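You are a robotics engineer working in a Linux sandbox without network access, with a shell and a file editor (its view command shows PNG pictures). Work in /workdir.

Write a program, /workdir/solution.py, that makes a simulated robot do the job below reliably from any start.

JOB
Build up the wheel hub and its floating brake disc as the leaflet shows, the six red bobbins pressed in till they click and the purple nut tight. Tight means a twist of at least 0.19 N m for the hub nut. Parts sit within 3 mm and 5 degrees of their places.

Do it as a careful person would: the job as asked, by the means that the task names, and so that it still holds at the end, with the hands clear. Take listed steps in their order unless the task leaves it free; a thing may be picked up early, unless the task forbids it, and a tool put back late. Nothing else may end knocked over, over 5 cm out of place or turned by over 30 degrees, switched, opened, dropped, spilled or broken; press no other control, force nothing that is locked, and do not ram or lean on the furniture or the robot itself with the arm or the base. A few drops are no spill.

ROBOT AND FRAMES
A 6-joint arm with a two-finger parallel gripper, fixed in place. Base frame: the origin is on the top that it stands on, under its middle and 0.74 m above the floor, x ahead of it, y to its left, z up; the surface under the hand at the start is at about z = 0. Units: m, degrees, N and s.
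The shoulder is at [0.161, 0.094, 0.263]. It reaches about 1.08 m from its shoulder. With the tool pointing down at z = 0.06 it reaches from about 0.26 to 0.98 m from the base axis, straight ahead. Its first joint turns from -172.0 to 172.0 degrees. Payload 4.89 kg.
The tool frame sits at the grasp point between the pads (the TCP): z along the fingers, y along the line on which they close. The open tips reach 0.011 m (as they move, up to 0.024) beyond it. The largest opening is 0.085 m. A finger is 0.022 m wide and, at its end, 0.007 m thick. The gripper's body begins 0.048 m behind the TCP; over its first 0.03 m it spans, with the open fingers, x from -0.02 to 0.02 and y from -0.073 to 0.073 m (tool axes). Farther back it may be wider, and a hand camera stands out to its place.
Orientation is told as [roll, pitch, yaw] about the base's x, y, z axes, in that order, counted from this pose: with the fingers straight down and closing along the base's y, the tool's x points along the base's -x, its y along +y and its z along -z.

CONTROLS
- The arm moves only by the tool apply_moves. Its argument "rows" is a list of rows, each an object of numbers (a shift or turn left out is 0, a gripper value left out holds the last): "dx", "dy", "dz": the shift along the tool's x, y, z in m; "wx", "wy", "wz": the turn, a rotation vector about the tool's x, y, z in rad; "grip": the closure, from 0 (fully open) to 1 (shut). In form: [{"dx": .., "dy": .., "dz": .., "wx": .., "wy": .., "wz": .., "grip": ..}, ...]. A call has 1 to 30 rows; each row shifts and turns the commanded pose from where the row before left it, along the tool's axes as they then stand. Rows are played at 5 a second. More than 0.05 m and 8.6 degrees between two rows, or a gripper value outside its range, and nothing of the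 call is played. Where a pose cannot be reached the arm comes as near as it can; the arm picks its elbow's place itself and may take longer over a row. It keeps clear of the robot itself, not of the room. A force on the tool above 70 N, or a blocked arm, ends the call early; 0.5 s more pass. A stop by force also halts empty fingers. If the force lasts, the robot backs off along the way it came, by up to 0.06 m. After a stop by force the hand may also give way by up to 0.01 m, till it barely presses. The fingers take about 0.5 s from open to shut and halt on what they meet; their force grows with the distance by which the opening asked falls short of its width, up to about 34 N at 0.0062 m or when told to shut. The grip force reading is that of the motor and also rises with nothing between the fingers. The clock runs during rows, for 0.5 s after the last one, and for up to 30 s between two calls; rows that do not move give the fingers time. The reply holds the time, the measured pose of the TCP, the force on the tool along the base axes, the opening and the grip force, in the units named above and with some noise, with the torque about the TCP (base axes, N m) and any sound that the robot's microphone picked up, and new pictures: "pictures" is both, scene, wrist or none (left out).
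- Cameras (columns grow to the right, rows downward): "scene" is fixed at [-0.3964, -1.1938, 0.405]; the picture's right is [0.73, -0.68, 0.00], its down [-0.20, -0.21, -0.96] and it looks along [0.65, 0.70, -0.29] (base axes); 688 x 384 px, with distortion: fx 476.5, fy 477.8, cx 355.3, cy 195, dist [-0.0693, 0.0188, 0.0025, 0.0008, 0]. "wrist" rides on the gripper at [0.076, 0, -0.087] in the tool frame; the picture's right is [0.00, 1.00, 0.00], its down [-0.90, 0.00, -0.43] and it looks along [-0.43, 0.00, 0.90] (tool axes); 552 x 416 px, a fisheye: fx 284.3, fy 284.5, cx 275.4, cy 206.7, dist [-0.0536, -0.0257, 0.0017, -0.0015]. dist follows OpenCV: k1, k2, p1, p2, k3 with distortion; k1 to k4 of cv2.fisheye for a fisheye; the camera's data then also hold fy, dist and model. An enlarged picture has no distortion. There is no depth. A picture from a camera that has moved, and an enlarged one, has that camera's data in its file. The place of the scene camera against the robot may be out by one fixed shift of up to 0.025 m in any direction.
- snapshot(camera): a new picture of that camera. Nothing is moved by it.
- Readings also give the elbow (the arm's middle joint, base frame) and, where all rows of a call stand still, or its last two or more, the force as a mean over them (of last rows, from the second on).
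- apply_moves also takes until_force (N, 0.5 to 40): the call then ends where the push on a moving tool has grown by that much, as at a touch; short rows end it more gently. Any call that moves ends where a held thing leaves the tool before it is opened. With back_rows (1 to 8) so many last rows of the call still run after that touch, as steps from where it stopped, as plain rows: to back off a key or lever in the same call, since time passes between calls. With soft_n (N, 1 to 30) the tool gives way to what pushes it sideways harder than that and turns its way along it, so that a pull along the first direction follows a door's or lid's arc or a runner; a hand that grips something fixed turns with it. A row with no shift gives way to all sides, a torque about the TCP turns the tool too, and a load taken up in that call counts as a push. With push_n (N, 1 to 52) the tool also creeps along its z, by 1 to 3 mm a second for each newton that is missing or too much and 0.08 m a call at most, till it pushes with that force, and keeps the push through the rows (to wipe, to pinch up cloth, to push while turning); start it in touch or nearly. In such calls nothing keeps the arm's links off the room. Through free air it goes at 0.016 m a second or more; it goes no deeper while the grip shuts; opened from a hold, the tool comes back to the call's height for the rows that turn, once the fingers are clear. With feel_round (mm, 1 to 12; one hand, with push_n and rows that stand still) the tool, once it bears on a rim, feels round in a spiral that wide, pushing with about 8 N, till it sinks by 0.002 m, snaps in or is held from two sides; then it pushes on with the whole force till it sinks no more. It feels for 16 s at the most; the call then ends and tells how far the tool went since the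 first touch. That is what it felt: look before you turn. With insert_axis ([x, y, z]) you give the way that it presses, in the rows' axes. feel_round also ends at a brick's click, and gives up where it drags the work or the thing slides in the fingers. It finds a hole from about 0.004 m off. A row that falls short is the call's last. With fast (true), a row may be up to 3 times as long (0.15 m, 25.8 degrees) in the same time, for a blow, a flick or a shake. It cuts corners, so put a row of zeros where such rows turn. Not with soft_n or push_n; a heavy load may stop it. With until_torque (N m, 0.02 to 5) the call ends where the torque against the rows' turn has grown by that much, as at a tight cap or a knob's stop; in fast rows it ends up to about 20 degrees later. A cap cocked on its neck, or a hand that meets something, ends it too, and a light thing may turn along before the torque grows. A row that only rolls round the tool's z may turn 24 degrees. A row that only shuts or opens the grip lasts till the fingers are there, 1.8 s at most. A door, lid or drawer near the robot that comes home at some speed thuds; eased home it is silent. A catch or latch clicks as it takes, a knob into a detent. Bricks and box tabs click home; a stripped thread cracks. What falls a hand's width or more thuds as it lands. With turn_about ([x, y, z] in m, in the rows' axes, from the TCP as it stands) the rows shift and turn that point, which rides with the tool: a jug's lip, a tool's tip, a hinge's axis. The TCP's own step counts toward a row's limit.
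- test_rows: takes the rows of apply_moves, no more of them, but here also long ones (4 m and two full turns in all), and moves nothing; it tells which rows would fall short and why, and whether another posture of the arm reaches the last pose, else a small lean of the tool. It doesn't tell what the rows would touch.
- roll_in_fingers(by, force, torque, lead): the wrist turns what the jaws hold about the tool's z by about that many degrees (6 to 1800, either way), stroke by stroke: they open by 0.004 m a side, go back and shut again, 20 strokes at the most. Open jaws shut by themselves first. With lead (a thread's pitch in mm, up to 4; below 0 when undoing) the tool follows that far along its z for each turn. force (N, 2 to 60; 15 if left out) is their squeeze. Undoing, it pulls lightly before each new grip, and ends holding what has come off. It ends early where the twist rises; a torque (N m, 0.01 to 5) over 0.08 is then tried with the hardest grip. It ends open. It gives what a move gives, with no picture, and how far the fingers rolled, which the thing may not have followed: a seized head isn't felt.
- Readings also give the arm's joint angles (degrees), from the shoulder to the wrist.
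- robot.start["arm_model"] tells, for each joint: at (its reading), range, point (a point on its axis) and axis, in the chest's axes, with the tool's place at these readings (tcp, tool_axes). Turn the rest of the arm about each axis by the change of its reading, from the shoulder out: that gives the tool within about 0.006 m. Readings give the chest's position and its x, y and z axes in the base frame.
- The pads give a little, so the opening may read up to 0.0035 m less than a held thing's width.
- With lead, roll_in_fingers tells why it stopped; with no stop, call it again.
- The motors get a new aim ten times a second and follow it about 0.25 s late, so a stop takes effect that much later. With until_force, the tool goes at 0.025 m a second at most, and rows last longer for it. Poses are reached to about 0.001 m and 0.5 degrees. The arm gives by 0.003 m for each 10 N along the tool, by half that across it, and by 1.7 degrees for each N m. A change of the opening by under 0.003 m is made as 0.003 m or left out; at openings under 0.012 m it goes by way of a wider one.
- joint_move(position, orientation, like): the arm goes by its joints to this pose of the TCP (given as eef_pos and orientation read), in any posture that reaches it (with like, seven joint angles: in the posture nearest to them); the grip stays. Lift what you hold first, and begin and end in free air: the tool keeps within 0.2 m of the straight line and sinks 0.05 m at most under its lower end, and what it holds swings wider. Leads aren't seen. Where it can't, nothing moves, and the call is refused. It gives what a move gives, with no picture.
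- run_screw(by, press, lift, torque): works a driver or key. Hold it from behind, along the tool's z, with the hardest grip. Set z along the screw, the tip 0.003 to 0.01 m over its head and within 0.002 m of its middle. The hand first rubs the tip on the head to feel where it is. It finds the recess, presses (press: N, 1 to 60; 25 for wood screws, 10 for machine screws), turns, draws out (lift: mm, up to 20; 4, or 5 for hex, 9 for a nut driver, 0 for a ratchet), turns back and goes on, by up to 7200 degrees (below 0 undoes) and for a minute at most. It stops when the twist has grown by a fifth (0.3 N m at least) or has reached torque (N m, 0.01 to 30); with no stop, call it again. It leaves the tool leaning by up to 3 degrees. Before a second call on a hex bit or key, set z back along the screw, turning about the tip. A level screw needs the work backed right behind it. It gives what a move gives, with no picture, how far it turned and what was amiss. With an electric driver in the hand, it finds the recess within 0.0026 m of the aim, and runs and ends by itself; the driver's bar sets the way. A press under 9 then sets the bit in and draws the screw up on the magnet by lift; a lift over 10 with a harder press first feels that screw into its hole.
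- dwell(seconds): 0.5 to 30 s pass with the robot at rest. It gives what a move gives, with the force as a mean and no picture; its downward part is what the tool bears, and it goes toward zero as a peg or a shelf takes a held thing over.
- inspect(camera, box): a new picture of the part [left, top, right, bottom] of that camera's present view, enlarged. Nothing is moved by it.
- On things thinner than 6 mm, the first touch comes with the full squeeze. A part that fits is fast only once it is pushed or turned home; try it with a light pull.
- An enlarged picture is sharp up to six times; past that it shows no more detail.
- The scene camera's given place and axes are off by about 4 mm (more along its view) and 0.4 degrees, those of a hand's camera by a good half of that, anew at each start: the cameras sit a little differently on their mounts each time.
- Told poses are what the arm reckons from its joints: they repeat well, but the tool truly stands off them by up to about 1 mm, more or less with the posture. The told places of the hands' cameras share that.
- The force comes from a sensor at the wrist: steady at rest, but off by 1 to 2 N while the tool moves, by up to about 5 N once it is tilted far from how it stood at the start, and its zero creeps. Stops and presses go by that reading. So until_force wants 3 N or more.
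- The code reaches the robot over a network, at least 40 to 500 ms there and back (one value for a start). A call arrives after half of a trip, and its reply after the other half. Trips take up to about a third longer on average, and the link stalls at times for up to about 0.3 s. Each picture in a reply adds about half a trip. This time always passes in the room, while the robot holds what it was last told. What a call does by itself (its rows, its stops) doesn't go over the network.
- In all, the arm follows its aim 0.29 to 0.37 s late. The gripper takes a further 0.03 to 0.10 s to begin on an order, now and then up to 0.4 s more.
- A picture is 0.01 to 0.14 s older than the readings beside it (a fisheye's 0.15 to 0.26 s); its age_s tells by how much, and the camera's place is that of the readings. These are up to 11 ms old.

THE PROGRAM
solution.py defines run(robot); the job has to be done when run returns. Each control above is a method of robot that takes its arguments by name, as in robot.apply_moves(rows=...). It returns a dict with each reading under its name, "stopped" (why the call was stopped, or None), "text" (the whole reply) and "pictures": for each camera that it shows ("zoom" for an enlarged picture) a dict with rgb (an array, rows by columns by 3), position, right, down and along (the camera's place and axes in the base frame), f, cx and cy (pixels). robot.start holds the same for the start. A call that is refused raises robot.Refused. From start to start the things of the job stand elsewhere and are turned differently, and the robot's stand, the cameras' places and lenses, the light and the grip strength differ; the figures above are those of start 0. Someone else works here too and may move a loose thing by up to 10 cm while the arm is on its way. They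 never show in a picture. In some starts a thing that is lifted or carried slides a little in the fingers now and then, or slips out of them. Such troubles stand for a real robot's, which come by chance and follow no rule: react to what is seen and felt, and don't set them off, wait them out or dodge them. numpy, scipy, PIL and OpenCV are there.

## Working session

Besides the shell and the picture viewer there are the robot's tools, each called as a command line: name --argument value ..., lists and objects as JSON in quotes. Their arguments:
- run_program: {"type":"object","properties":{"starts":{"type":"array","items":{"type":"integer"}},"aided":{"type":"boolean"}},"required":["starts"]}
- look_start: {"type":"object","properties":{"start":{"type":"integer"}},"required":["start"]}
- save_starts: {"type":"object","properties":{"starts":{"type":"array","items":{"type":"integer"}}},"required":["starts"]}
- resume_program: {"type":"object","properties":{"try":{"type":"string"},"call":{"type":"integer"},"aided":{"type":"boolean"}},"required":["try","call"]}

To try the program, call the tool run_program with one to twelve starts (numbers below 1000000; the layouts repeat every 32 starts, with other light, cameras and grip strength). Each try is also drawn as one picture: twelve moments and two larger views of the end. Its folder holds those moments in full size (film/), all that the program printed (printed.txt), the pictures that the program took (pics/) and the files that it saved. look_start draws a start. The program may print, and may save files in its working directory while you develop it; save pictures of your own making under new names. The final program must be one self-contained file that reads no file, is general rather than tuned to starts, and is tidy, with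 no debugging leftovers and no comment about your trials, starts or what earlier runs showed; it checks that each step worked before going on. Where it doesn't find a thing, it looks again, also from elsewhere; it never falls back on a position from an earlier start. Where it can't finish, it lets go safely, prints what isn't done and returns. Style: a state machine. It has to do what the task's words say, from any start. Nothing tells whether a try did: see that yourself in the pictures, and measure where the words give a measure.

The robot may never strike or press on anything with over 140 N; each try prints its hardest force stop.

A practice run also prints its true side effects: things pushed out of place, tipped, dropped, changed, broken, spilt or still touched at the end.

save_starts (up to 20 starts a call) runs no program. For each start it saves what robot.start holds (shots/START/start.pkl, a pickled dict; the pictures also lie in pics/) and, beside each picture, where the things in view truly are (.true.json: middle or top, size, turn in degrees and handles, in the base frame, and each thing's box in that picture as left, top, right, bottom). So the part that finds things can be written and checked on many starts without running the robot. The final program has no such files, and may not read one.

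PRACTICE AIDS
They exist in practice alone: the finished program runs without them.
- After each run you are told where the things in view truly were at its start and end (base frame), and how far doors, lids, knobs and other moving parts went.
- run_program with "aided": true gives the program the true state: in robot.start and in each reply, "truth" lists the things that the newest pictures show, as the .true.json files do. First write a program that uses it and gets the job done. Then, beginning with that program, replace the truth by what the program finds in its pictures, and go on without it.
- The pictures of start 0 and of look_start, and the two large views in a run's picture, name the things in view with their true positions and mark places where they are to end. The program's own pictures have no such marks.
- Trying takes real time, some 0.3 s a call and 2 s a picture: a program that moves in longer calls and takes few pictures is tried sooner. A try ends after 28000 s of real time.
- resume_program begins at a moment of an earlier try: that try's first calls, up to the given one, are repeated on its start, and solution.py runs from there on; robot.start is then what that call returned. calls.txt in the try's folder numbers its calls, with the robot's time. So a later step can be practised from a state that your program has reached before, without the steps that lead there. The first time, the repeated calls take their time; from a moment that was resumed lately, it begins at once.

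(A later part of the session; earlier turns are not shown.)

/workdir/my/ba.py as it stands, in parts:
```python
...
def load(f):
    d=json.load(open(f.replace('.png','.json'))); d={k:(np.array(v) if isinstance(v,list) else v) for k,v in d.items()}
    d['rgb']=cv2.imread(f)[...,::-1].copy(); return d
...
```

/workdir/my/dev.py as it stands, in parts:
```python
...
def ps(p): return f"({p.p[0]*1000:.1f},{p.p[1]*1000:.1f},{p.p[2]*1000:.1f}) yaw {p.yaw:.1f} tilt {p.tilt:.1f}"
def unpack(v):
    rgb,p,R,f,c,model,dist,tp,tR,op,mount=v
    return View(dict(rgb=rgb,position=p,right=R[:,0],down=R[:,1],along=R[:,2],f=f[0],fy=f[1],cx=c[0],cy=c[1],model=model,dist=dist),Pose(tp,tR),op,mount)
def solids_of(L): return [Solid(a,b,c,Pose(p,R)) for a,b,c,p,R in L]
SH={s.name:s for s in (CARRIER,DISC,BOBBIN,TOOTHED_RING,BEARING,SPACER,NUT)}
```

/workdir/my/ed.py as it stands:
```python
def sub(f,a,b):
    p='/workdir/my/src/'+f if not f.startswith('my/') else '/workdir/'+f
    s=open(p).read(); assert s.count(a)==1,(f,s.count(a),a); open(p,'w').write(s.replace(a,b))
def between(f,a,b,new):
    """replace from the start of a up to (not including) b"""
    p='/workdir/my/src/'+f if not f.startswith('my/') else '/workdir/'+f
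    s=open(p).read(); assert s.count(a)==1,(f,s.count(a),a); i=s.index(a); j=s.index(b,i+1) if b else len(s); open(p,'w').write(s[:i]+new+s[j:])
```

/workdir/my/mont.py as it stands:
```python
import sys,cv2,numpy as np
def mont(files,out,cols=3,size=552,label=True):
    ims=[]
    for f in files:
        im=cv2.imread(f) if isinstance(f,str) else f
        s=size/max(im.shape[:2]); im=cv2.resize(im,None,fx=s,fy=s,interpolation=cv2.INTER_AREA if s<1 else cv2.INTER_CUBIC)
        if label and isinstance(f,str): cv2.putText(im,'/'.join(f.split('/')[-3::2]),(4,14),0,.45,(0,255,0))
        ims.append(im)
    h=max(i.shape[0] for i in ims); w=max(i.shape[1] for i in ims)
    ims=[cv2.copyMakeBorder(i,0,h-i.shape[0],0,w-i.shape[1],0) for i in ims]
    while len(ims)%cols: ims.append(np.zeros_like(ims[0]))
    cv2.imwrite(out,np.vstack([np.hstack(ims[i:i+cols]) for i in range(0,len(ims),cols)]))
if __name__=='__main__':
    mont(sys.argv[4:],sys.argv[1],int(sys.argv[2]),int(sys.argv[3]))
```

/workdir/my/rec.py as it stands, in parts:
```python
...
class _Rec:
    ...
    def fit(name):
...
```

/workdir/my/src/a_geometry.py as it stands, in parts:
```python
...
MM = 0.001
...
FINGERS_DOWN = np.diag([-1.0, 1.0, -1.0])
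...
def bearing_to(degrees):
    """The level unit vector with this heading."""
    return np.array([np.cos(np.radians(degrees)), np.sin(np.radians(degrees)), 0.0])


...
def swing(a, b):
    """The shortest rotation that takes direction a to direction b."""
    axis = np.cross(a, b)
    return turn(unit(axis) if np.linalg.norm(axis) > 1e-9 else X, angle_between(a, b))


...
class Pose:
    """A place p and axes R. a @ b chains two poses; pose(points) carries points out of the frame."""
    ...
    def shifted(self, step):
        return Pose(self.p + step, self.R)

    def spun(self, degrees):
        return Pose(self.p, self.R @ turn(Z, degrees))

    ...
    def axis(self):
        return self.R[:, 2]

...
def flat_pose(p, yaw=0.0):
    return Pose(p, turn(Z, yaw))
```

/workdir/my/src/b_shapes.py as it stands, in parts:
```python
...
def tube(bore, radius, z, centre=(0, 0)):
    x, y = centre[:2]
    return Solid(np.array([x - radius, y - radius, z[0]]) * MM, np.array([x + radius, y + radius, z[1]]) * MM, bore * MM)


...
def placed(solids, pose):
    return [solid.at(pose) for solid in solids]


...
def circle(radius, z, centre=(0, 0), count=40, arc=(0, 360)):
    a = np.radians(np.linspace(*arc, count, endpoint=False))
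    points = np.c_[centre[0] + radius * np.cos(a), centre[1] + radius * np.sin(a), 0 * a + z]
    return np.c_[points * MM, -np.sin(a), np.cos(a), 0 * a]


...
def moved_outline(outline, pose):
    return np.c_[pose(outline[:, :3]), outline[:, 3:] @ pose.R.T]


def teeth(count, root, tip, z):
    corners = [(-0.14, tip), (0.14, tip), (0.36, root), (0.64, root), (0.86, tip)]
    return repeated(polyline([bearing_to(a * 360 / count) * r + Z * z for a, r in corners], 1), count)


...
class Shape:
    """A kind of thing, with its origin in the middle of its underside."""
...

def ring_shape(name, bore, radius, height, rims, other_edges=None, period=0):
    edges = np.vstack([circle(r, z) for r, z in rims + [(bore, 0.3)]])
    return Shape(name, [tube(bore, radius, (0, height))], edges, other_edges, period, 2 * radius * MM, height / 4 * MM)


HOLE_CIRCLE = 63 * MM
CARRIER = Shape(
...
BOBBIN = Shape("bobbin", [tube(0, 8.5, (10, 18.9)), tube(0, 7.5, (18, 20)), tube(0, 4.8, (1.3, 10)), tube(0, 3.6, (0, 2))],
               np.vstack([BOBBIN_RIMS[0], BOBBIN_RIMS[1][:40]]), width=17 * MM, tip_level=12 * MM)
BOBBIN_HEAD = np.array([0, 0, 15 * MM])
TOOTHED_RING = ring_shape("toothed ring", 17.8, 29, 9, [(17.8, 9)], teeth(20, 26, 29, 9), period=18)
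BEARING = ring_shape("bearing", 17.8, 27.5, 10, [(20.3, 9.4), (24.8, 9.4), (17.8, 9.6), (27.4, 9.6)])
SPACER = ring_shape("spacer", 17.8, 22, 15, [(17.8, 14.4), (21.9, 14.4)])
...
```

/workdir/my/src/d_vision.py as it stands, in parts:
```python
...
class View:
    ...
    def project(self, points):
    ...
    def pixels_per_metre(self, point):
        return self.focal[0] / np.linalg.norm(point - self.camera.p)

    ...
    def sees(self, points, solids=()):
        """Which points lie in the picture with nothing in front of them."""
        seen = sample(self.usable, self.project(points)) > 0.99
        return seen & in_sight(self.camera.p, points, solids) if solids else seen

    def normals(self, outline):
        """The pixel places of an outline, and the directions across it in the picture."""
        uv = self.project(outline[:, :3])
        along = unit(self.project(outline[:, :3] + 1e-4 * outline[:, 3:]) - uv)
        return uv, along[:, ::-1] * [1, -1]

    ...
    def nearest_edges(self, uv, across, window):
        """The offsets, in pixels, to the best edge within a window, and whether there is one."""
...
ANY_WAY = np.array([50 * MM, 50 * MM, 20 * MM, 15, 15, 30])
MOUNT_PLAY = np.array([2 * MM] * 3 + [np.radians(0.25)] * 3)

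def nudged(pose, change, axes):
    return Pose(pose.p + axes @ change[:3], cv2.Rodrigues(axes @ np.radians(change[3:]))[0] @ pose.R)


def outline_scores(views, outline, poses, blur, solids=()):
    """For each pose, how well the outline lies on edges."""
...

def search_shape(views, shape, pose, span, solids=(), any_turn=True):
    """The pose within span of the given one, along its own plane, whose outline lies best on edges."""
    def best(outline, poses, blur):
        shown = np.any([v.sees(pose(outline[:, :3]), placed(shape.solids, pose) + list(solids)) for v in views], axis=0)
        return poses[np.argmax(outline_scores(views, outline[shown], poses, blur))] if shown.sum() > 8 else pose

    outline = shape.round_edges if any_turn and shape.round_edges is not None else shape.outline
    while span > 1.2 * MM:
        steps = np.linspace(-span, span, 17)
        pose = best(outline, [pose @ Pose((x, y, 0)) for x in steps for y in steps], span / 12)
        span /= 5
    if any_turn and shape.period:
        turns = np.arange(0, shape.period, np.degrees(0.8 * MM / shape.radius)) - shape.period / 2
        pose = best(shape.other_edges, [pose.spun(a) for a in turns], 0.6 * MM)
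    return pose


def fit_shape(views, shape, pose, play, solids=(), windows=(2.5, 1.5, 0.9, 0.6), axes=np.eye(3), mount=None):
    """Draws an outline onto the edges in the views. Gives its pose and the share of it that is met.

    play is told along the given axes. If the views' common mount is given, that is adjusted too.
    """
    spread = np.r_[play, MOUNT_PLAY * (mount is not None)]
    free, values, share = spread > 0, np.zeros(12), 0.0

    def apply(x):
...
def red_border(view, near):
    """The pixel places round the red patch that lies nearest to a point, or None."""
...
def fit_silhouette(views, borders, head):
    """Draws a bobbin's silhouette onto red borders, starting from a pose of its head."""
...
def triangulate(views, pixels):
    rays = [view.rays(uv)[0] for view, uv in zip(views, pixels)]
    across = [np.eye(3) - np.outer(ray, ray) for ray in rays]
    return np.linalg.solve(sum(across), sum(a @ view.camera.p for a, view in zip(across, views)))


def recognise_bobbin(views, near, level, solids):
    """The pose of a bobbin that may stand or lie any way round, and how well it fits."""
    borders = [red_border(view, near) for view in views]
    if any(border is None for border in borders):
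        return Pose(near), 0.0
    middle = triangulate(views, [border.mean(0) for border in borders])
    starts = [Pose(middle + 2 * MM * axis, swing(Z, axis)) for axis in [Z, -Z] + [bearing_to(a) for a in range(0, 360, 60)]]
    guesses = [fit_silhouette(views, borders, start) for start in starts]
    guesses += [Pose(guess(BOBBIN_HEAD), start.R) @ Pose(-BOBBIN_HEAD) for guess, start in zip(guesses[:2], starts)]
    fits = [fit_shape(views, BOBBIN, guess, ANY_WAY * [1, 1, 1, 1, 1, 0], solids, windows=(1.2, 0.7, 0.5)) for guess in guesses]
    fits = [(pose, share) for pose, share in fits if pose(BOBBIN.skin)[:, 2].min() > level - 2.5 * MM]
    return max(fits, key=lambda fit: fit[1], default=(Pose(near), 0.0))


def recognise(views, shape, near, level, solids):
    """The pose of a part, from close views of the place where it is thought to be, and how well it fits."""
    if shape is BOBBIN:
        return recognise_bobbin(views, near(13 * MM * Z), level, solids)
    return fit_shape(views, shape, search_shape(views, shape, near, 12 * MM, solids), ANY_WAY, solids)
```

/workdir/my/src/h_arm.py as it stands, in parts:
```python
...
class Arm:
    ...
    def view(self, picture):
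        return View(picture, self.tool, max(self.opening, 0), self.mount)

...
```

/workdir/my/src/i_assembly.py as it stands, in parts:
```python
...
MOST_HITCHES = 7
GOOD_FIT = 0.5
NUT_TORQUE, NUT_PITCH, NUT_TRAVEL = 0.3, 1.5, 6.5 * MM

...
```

View /workdir/my/a.png

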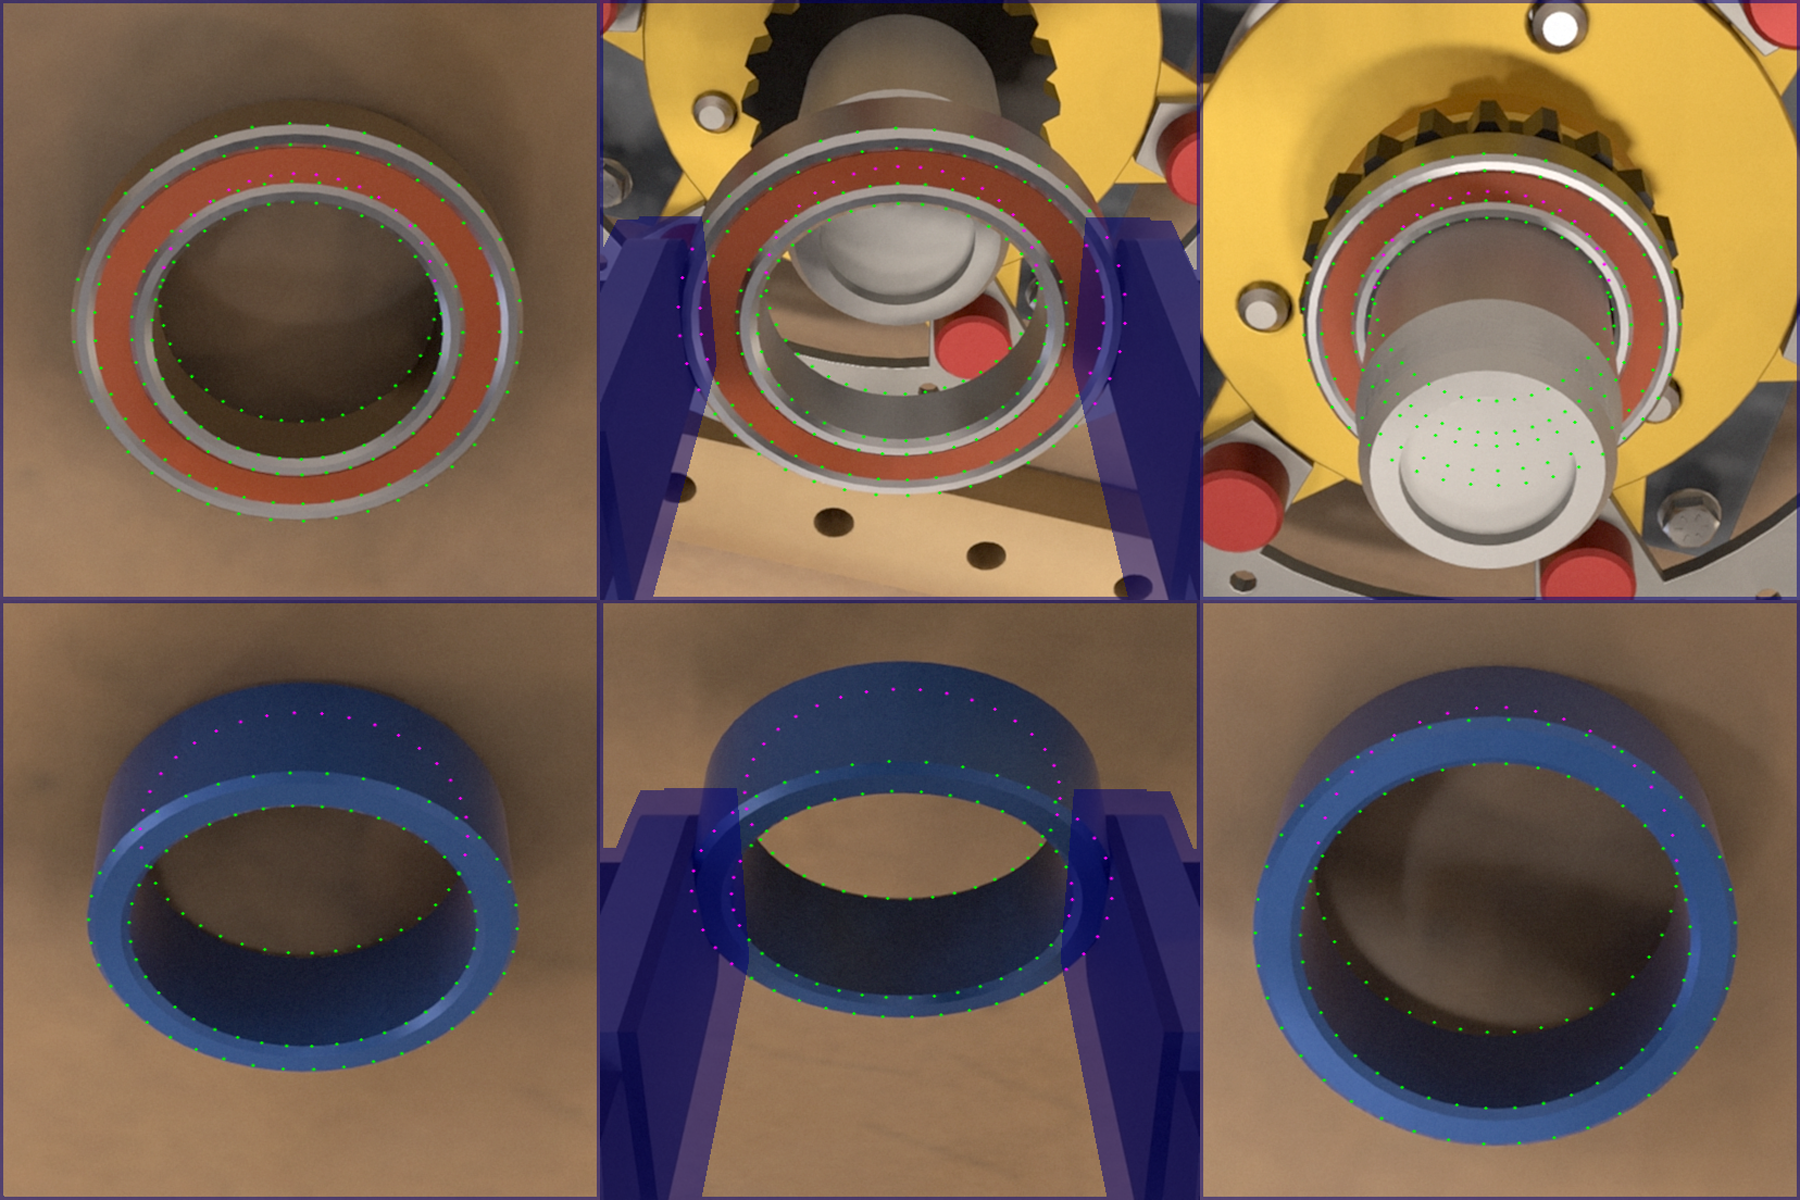

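```bash
cd /workdir && cat > my/t3.py <<'E'
from dev import *
ALL=[f for run in ('018_start1','018_start2','018_start11') for f in pickle.load(open(f'my/fits_{run}.pkl','rb'))]
def calib(sh,q0):
    obs=[]
    for n,name,views,sn,pose,r,T,S in ALL:
        if sn!=sh.name or r[2]<.5: continue
        V=[unpack(v) for v in views]; p=Pose(*r[:2]); 
        if name=='recognise' or V[0].opening>sh.width+0.004: p=flat_pose(p.p)
        else: p=Pose(p.p,V[0].tool.R@FINGERS_DOWN)
        obs.append([V,p,solids_of(S),name=='recognise' and p.p[2]<.01])
    q=np.array(q0,float); K=q.size
    def C(q): return np.vstack([circle(*c) for c in q.reshape(-1,2)])
    for it in range(4):
        pairs=[]
        for k,(V,pose,S,_) in enumerate(obs):
            E=moved_outline(C(q),pose)
            for v in V:
                uv,ac=v.normals(E); sc=v.pixels_per_metre(pose.p)*MM
                off,fd=v.nearest_edges(uv,ac,max(2,0.5*sc)); use=fd&v.sees(E[:,:3],placed(sh.solids,pose)+S)
                pairs.append((k,v,use,(uv+off[:,None]*ac)[use],ac[use],sc))
        def P(k,x): return obs[k][1].shifted(x[K+3*k:K+3+3*k]*MM)
        def res(x):
            c=C(x[:K])[:,:3]
            return np.concatenate([((v.project(P(k,x)(c[use]))-t)*ac).sum(1)/sc/0.08 for k,v,use,t,ac,sc in pairs])
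        def allres(x): return np.r_[res(x),[P(k,x).p[2]/0.0001 for k in range(len(obs)) if obs[k][3]],(x[:K]-np.ravel(q0))/1]
        x=least_squares(allres,np.r_[q.ravel(),np.zeros(3*len(obs))],loss='soft_l1').x; q=x[:K]
        for k in range(len(obs)): obs[k][1]=P(k,x)
    idx=np.concatenate([np.nonzero(p[2])[0]//40 for p in pairs]); g=res(np.r_[q,0*x[K:]])*.08
    print(sh.name,len(obs),[(tuple(q.reshape(-1,2)[j].round(2).tolist()),int((idx==j).sum()),round(float(np.median(abs(g[idx==j]))),2)) for j in range(K//2)])
calib(BEARING,[(20.3,9.4),(24.8,9.4),(17.8,9.2),(27.4,9.2),(17.8,.8),(27.5,.8)])
calib(SPACER,[(17.8,14.1),(21.9,14.1),(17.8,.8),(22,.8)])
for sn in SH:
    print(sn,[round(Pose(*f[5][:2]).tilt,1) for f in ALL if f[3]==sn and f[1]=='recognise'][:12],[round(f[5][2],2) for f in ALL if f[3]==sn][:12])
E
python3 my/t3.py
```

```text
bearing 24 [((20.43, 9.09), 1265, 0.07), ((25.1, 8.9), 1305, 0.12), ((17.98, 8.77), 1197, 0.12), ((27.53, 8.97), 1286, 0.08), ((17.87, 0.64), 554, 0.05), ((27.53, 0.46), 461, 0.1)]
spacer 15 [((17.77, 14.52), 706, 0.04), ((22.03, 14.51), 697, 0.05), ((17.75, 1.23), 288, 0.05), ((22.06, 1.19), 378, 0.05)]
carrier [np.float64(0.2), np.float64(0.3), np.float64(0.0), np.float64(0.2), np.float64(0.1), np.float64(0.1), np.float64(0.2), np.float64(0.2)] [np.float64(0.69), np.float64(0.68), np.float64(0.73), np.float64(0.05), np.float64(0.84), np.float64(0.7), np.float64(0.75), np.float64(0.72), np.float64(0.94), np.float64(0.77), np.float64(0.77), np.float64(0.85)]
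brake disc [np.float64(0.1), np.float64(0.2), np.float64(0.2), np.float64(0.1), np.float64(0.1), np.float64(0.2)] [np.float64(0.97), np.float64(0.78), np.float64(0.74), np.float64(0.9), np.float64(0.98), np.float64(0.99), np.float64(0.86), np.float64(0.88), np.float64(0.95), np.float64(0.93), np.float64(0.99), np.float64(0.97)]
bobbin [np.float64(0.1), np.float64(0.1), np.float64(0.2), np.float64(0.1), np.float64(0.1), np.float64(0.1), np.float64(0.2), np.float64(0.7), np.float64(0.1), np.float64(0.2), np.float64(0.2), np.float64(0.0)] [np.float64(0.9), np.float64(0.73), np.float64(0.83), np.float64(0.9), np.float64(0.86), np.float64(0.84), np.float64(0.83), np.float64(0.73), np.float64(0.82), np.float64(0.8), np.float64(0.84), np.float64(0.72)]
toothed ring [np.float64(0.4), np.float64(0.0), np.float64(0.1), np.float64(0.0), np.float64(0.1), np.float64(0.1), np.float64(0.2)] [np.float64(0.95), np.float64(0.97), np.float64(0.97), np.float64(0.94), np.float64(0.97), np.float64(0.99), np.float64(0.98), np.float64(0.97), np.float64(0.97), np.float64(0.94), np.float64(0.97), np.float64(0.98)]
bearing [np.float64(1.4), np.float64(0.4), np.float64(1.6), np.float64(1.7), np.float64(1.7), np.float64(0.6), np.float64(1.2), np.float64(1.9), np.float64(1.4), np.float64(1.0), np.float64(1.4), np.float64(0.8)] [np.float64(0.84), np.float64(0.81), np.float64(0.84), np.float64(0.74), np.float64(0.86), np.float64(0.85), np.float64(0.77), np.float64(0.69), np.float64(0.82), np.float64(0.75), np.float64(0.83), np.float64(0.74)]
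spacer [np.float64(1.2), np.float64(1.1), np.float64(0.3), np.float64(0.9), np.float64(0.8), np.float64(0.4), np.float64(0.9)] [np.float64(0.94), np.float64(0.84), np.float64(0.94), np.float64(0.83), np.float64(0.94), np.float64(0.94), np.float64(0.86), np.float64(0.99), np.float64(0.81), np.float64(0.97), np.float64(0.86), np.float64(0.94)]
nut [np.float64(0.2), np.float64(0.4), np.float64(0.4), np.float64(0.2), np.float64(0.2), np.float64(0.5), np.float64(0.9), np.float64(0.2), np.float64(0.1), np.float64(0.5)] [np.float64(0.98), np.float64(0.98), np.float64(0.96), np.float64(0.97), np.float64(0.91), np.float64(0.94), np.float64(0.93), np.float64(0.99), np.float64(0.99), np.float64(0.97), np.float64(0.92), np.float64(0.95)]
```

```bash
cd /workdir && python3 - <<'E'
import sys; sys.path.insert(0,'/workdir/my')
from ed import *
between('b_shapes.py','def ring_shape(','HOLE_CIRCLE','''def ring_shape(name, bore, radius, height, rims, other_edges=None, period=0):
    edges = np.vstack([circle(r, z) for r, z in rims])
    return Shape(name, [tube(bore, radius, (0, height))], edges, other_edges, period, 2 * radius * MM, height / 4 * MM)


''')
between('b_shapes.py','TOOTHED_RING = ','HOLE = ','''TOOTHED_RING = ring_shape("toothed ring", 17.8, 29, 9, [(17.8, 9), (17.8, 0.3)], teeth(20, 26, 29, 9), period=18)
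BEARING = ring_shape("bearing", 17.8, 27.5, 10, [(17.9, 8.8), (20.4, 9.1), (25.1, 8.9), (27.5, 9), (17.8, 0.6), (27.5, 0.5)])
SPACER = ring_shape("spacer", 17.8, 22, 15, [(17.8, 14.3), (22, 14.3), (17.8, 1), (22, 1)])
NUT = ring_shape("nut", 16.55, 25, 12, [(16.55, 12), (16.55, 0.3)], teeth(12, 23.5, 25, 12), period=30)

''')
sub('b_shapes.py','''    return np.c_[pose(outline[:, :3]), outline[:, 3:] @ pose.R.T]''','''    return np.hstack([pose(outline[:, :3]), outline[:, 3:] @ pose.R.T])''')
between('d_vision.py','def search_shape(','def fit_shape(','''def showing(views, outline, shape, pose, solids):
    """The part of a shape's outline that is not hidden in all views."""
    seen = np.any([view.sees(pose(outline[:, :3]), placed(shape.solids, pose) + list(solids)) for view in views], axis=0)
    return outline[seen] if seen.sum() > 8 else outline


def search_shape(views, shape, pose, span, solids=(), any_turn=True):
    """The pose within span of the given one, along its own plane, whose outline lies best on edges."""
    def best(outline, poses, blur):
        return poses[np.argmax(outline_scores(views, showing(views, outline, shape, pose, solids), poses, blur))]

    outline = shape.round_edges if any_turn and shape.round_edges is not None else shape.outline
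    while span > 1.2 * MM:
        steps = np.linspace(-span, span, 17)
        pose = best(outline, [pose @ Pose((x, y, 0)) for x in steps for y in steps], span / 12)
        span /= 5
    if any_turn and shape.period:
        turns = np.arange(0, shape.period, np.degrees(0.8 * MM / shape.radius)) - shape.period / 2
        pose = best(shape.other_edges, [pose.spun(a) for a in turns], 0.6 * MM)
    return pose


def search_leaning(views, shape, near, heights, solids):
    """A few guesses at the pose of a part that may lean on something, bred from the best of many random ones."""
    random, outline = np.random.default_rng(0), showing(views, shape.round_edges, shape, near, solids)[::2]
    span, blur = 12 * MM + shape.radius / 8, 0.8 * MM + shape.radius / 30
    spread = np.array([span, span, np.ptp(heights) / 2, 28, 28, 0])
    middle = Pose([*near.p[:2], np.mean(heights)])
    families = [[nudged(middle, change * spread, np.eye(3)) for change in random.uniform(-1, 1, (1500, 6))] for _ in range(4)]
    for shrink in (0.16, 0.12, 0.09, 0.06, 0.04, 0.025):
        for index, poses in enumerate(families):
            poses = [pose for pose in poses if pose.p[2] - shape.radius * np.hypot(*pose.axis[:2]) > heights[0] - 4 * MM] or poses
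            scores = outline_scores(views, outline, poses, max(0.5 * MM, blur * shrink / 0.16))
            best = [poses[k] for k in np.argsort(-scores)[:20]]
            families[index] = best + [nudged(pose, change * spread, np.eye(3))
                                      for pose in best for change in random.normal(0, shrink, (20, 6))]
    return [poses[0] for poses in families]


''')
between('d_vision.py','def recognise_bobbin','def recognise(','''def bobbin_guesses(views, near):
    """Poses, any way round, in which a bobbin would fill the red patch near a point."""
    borders = [red_border(view, near) for view in views]
    if any(border is None for border in borders):
        return []
    middle = triangulate(views, [border.mean(0) for border in borders])
    starts = [Pose(middle + 2 * MM * axis, swing(Z, axis)) for axis in [Z, -Z] + [bearing_to(a) for a in range(0, 360, 60)]]
    guesses = [fit_silhouette(views, borders, start) for start in starts]
    return guesses + [Pose(guess(BOBBIN_HEAD), start.R) @ Pose(-BOBBIN_HEAD) for guess, start in zip(guesses[:2], starts)]


''')
between('d_vision.py','def recognise(',None,'''def recognise(views, shape, near, heights, solids):
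    """The pose of a part, between two heights, from close views of the place where it is thought to be, and how well it fits."""
    def best(guesses, windows):
        fits = [fit_shape(views, shape, guess, ANY_WAY * [1, 1, 1, 1, 1, shape.period > 0], solids, windows) for guess in guesses]
        fits = [(pose, share) for pose, share in fits if pose(shape.skin)[:, 2].min() > heights[0] - 2.5 * MM]
        return max(fits, key=lambda fit: fit[1], default=(near, 0.0))

    if shape is BOBBIN:
        return best(bobbin_guesses(views, near(13 * MM * Z)), (1.2, 0.7, 0.5))
    level = search_shape(views, shape, near, 12 * MM, solids)
    pose, share = best([level], (2.5, 1.5, 0.9, 0.6))
    if share > SURE_FIT:
        return pose, share
    leaning = [search_shape(views, shape, guess, 3 * MM, solids) for guess in search_leaning(views, shape, near, heights, solids)]
    return best([level] + leaning, (2.5, 1.5, 0.9, 0.6))


''')
sub('d_vision.py','''MOUNT_PLAY =''','''GOOD_FIT, SURE_FIT = 0.5, 0.62                              # shares of an outline that lie on edges
MOUNT_PLAY =''')
sub('i_assembly.py','GOOD_FIT = 0.5\n','')
E
cat > my/t3.py <<'E'
from dev import *
import time
for n,name,views,sn,pose,r,T,S in pickle.load(open('my/fits_018_start5.pkl','rb')):
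    if name=='recognise' and n>200:
        V=[unpack(v) for v in views]; t=time.time()
        p,s=recognise(V,SH[sn],Pose(*pose),(0,0.06),solids_of(S)); print(n,len(V),ps(p),round(s,2),round(time.time()-t,1))
rng=np.random.default_rng(1); k=0
for run in ('018_start2',):
  for n,name,views,sn,pose,r,T,S in pickle.load(open(f'my/fits_{run}.pkl','rb')):
    if name=='recognise' and sn!='bobbin':
        V=[unpack(v) for v in views]; t=time.time(); P=Pose(*r[:2])
        p,s=recognise(V,SH[sn],Pose(*pose),(0,0.06),solids_of(S))
        h=(0,0.06) if P.p[2]<.03 else (P.p[2],0.112)
        near=flat_pose(P.p+[*rng.uniform(-.006,.006,2),0.02])
        q,s2=recognise(V,SH[sn],near,h,solids_of(S)); print(n,sn,round(p.tilt,1),round(s,2),'|',((q.p-P.p)*1000).round(1),round(q.tilt,1),round(s2,2),round(time.time()-t,1))
E
python3 my/t3.py
```

```text
217 3 (470.6,89.8,20.7) yaw 13.6 tilt 12.2 0.96 3.7
220 3 (470.6,89.8,20.7) yaw 13.6 tilt 12.2 0.96 3.7
246 3 (470.7,89.8,21.0) yaw 13.5 tilt 12.2 0.97 3.8
249 3 (470.7,89.8,21.0) yaw 13.5 tilt 12.2 0.97 3.8
283 3 (470.7,89.8,20.7) yaw 13.5 tilt 12.2 0.97 3.5
286 3 (470.7,89.8,20.7) yaw 13.5 tilt 12.2 0.97 3.7
312 3 (470.6,89.8,20.9) yaw 13.5 tilt 12.2 0.97 3.6
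315 3 (470.6,89.8,20.9) yaw 13.5 tilt 12.2 0.97 3.6
351 3 (470.8,89.8,21.0) yaw 13.6 tilt 12.2 0.8 3.6
354 3 (470.8,89.8,21.0) yaw 13.6 tilt 12.2 0.8 3.6
89 toothed ring 0.1 0.97 | [-0.  0.  0.] 0.1 0.97 2.1
113 carrier 0.1 0.94 | [ 0. -0.  0.] 0.1 0.95 2.4
145 carrier 0.1 0.85 | [ 0. -0. -0.] 0.1 0.86 2.7
152 brake disc 0.2 0.99 | [-0.  0.  0.] 0.2 0.99 2.3
182 brake disc 0.1 0.93 | [-0. -0. -0.] 0.1 0.94 2.9
491 toothed ring 0.0 0.97 | [-0. -0. -0.] 0.1 0.97 2.2
513 toothed ring 0.1 0.97 | [-0. -0.  0.] 0.1 0.97 2.3
519 bearing 0.7 0.87 | [0.1 0.1 0.4] 0.7 0.87 2.6
543 bearing 0.7 0.82 | [-0.1 -0.2  0.5] 0.6 0.82 2.7
550 spacer 0.1 0.97 | [ 0.  0. -0.] 0.1 0.98 2.4
574 spacer 0.2 0.98 | [ 0.   0.1 -0. ] 0.2 0.98 2.0
598 spacer 0.1 0.93 | [0.2 0.2 0.1] 0.1 0.94 2.1
604 bearing 0.3 0.85 | [0.  0.1 0.4] 0.3 0.84 2.8
631 bearing 0.4 0.8 | [-0.1 -0.5  1.2] 0.4 0.81 2.8
638 nut 0.2 0.99 | [0. 0. 0.] 0.2 0.99 2.0
672 nut 0.5 0.92 | [ 0. -0. -0.] 0.5 0.93 1.9
686 nut 0.9 0.95 | [-0.  0. -0.] 0.9 0.94 2.2
```

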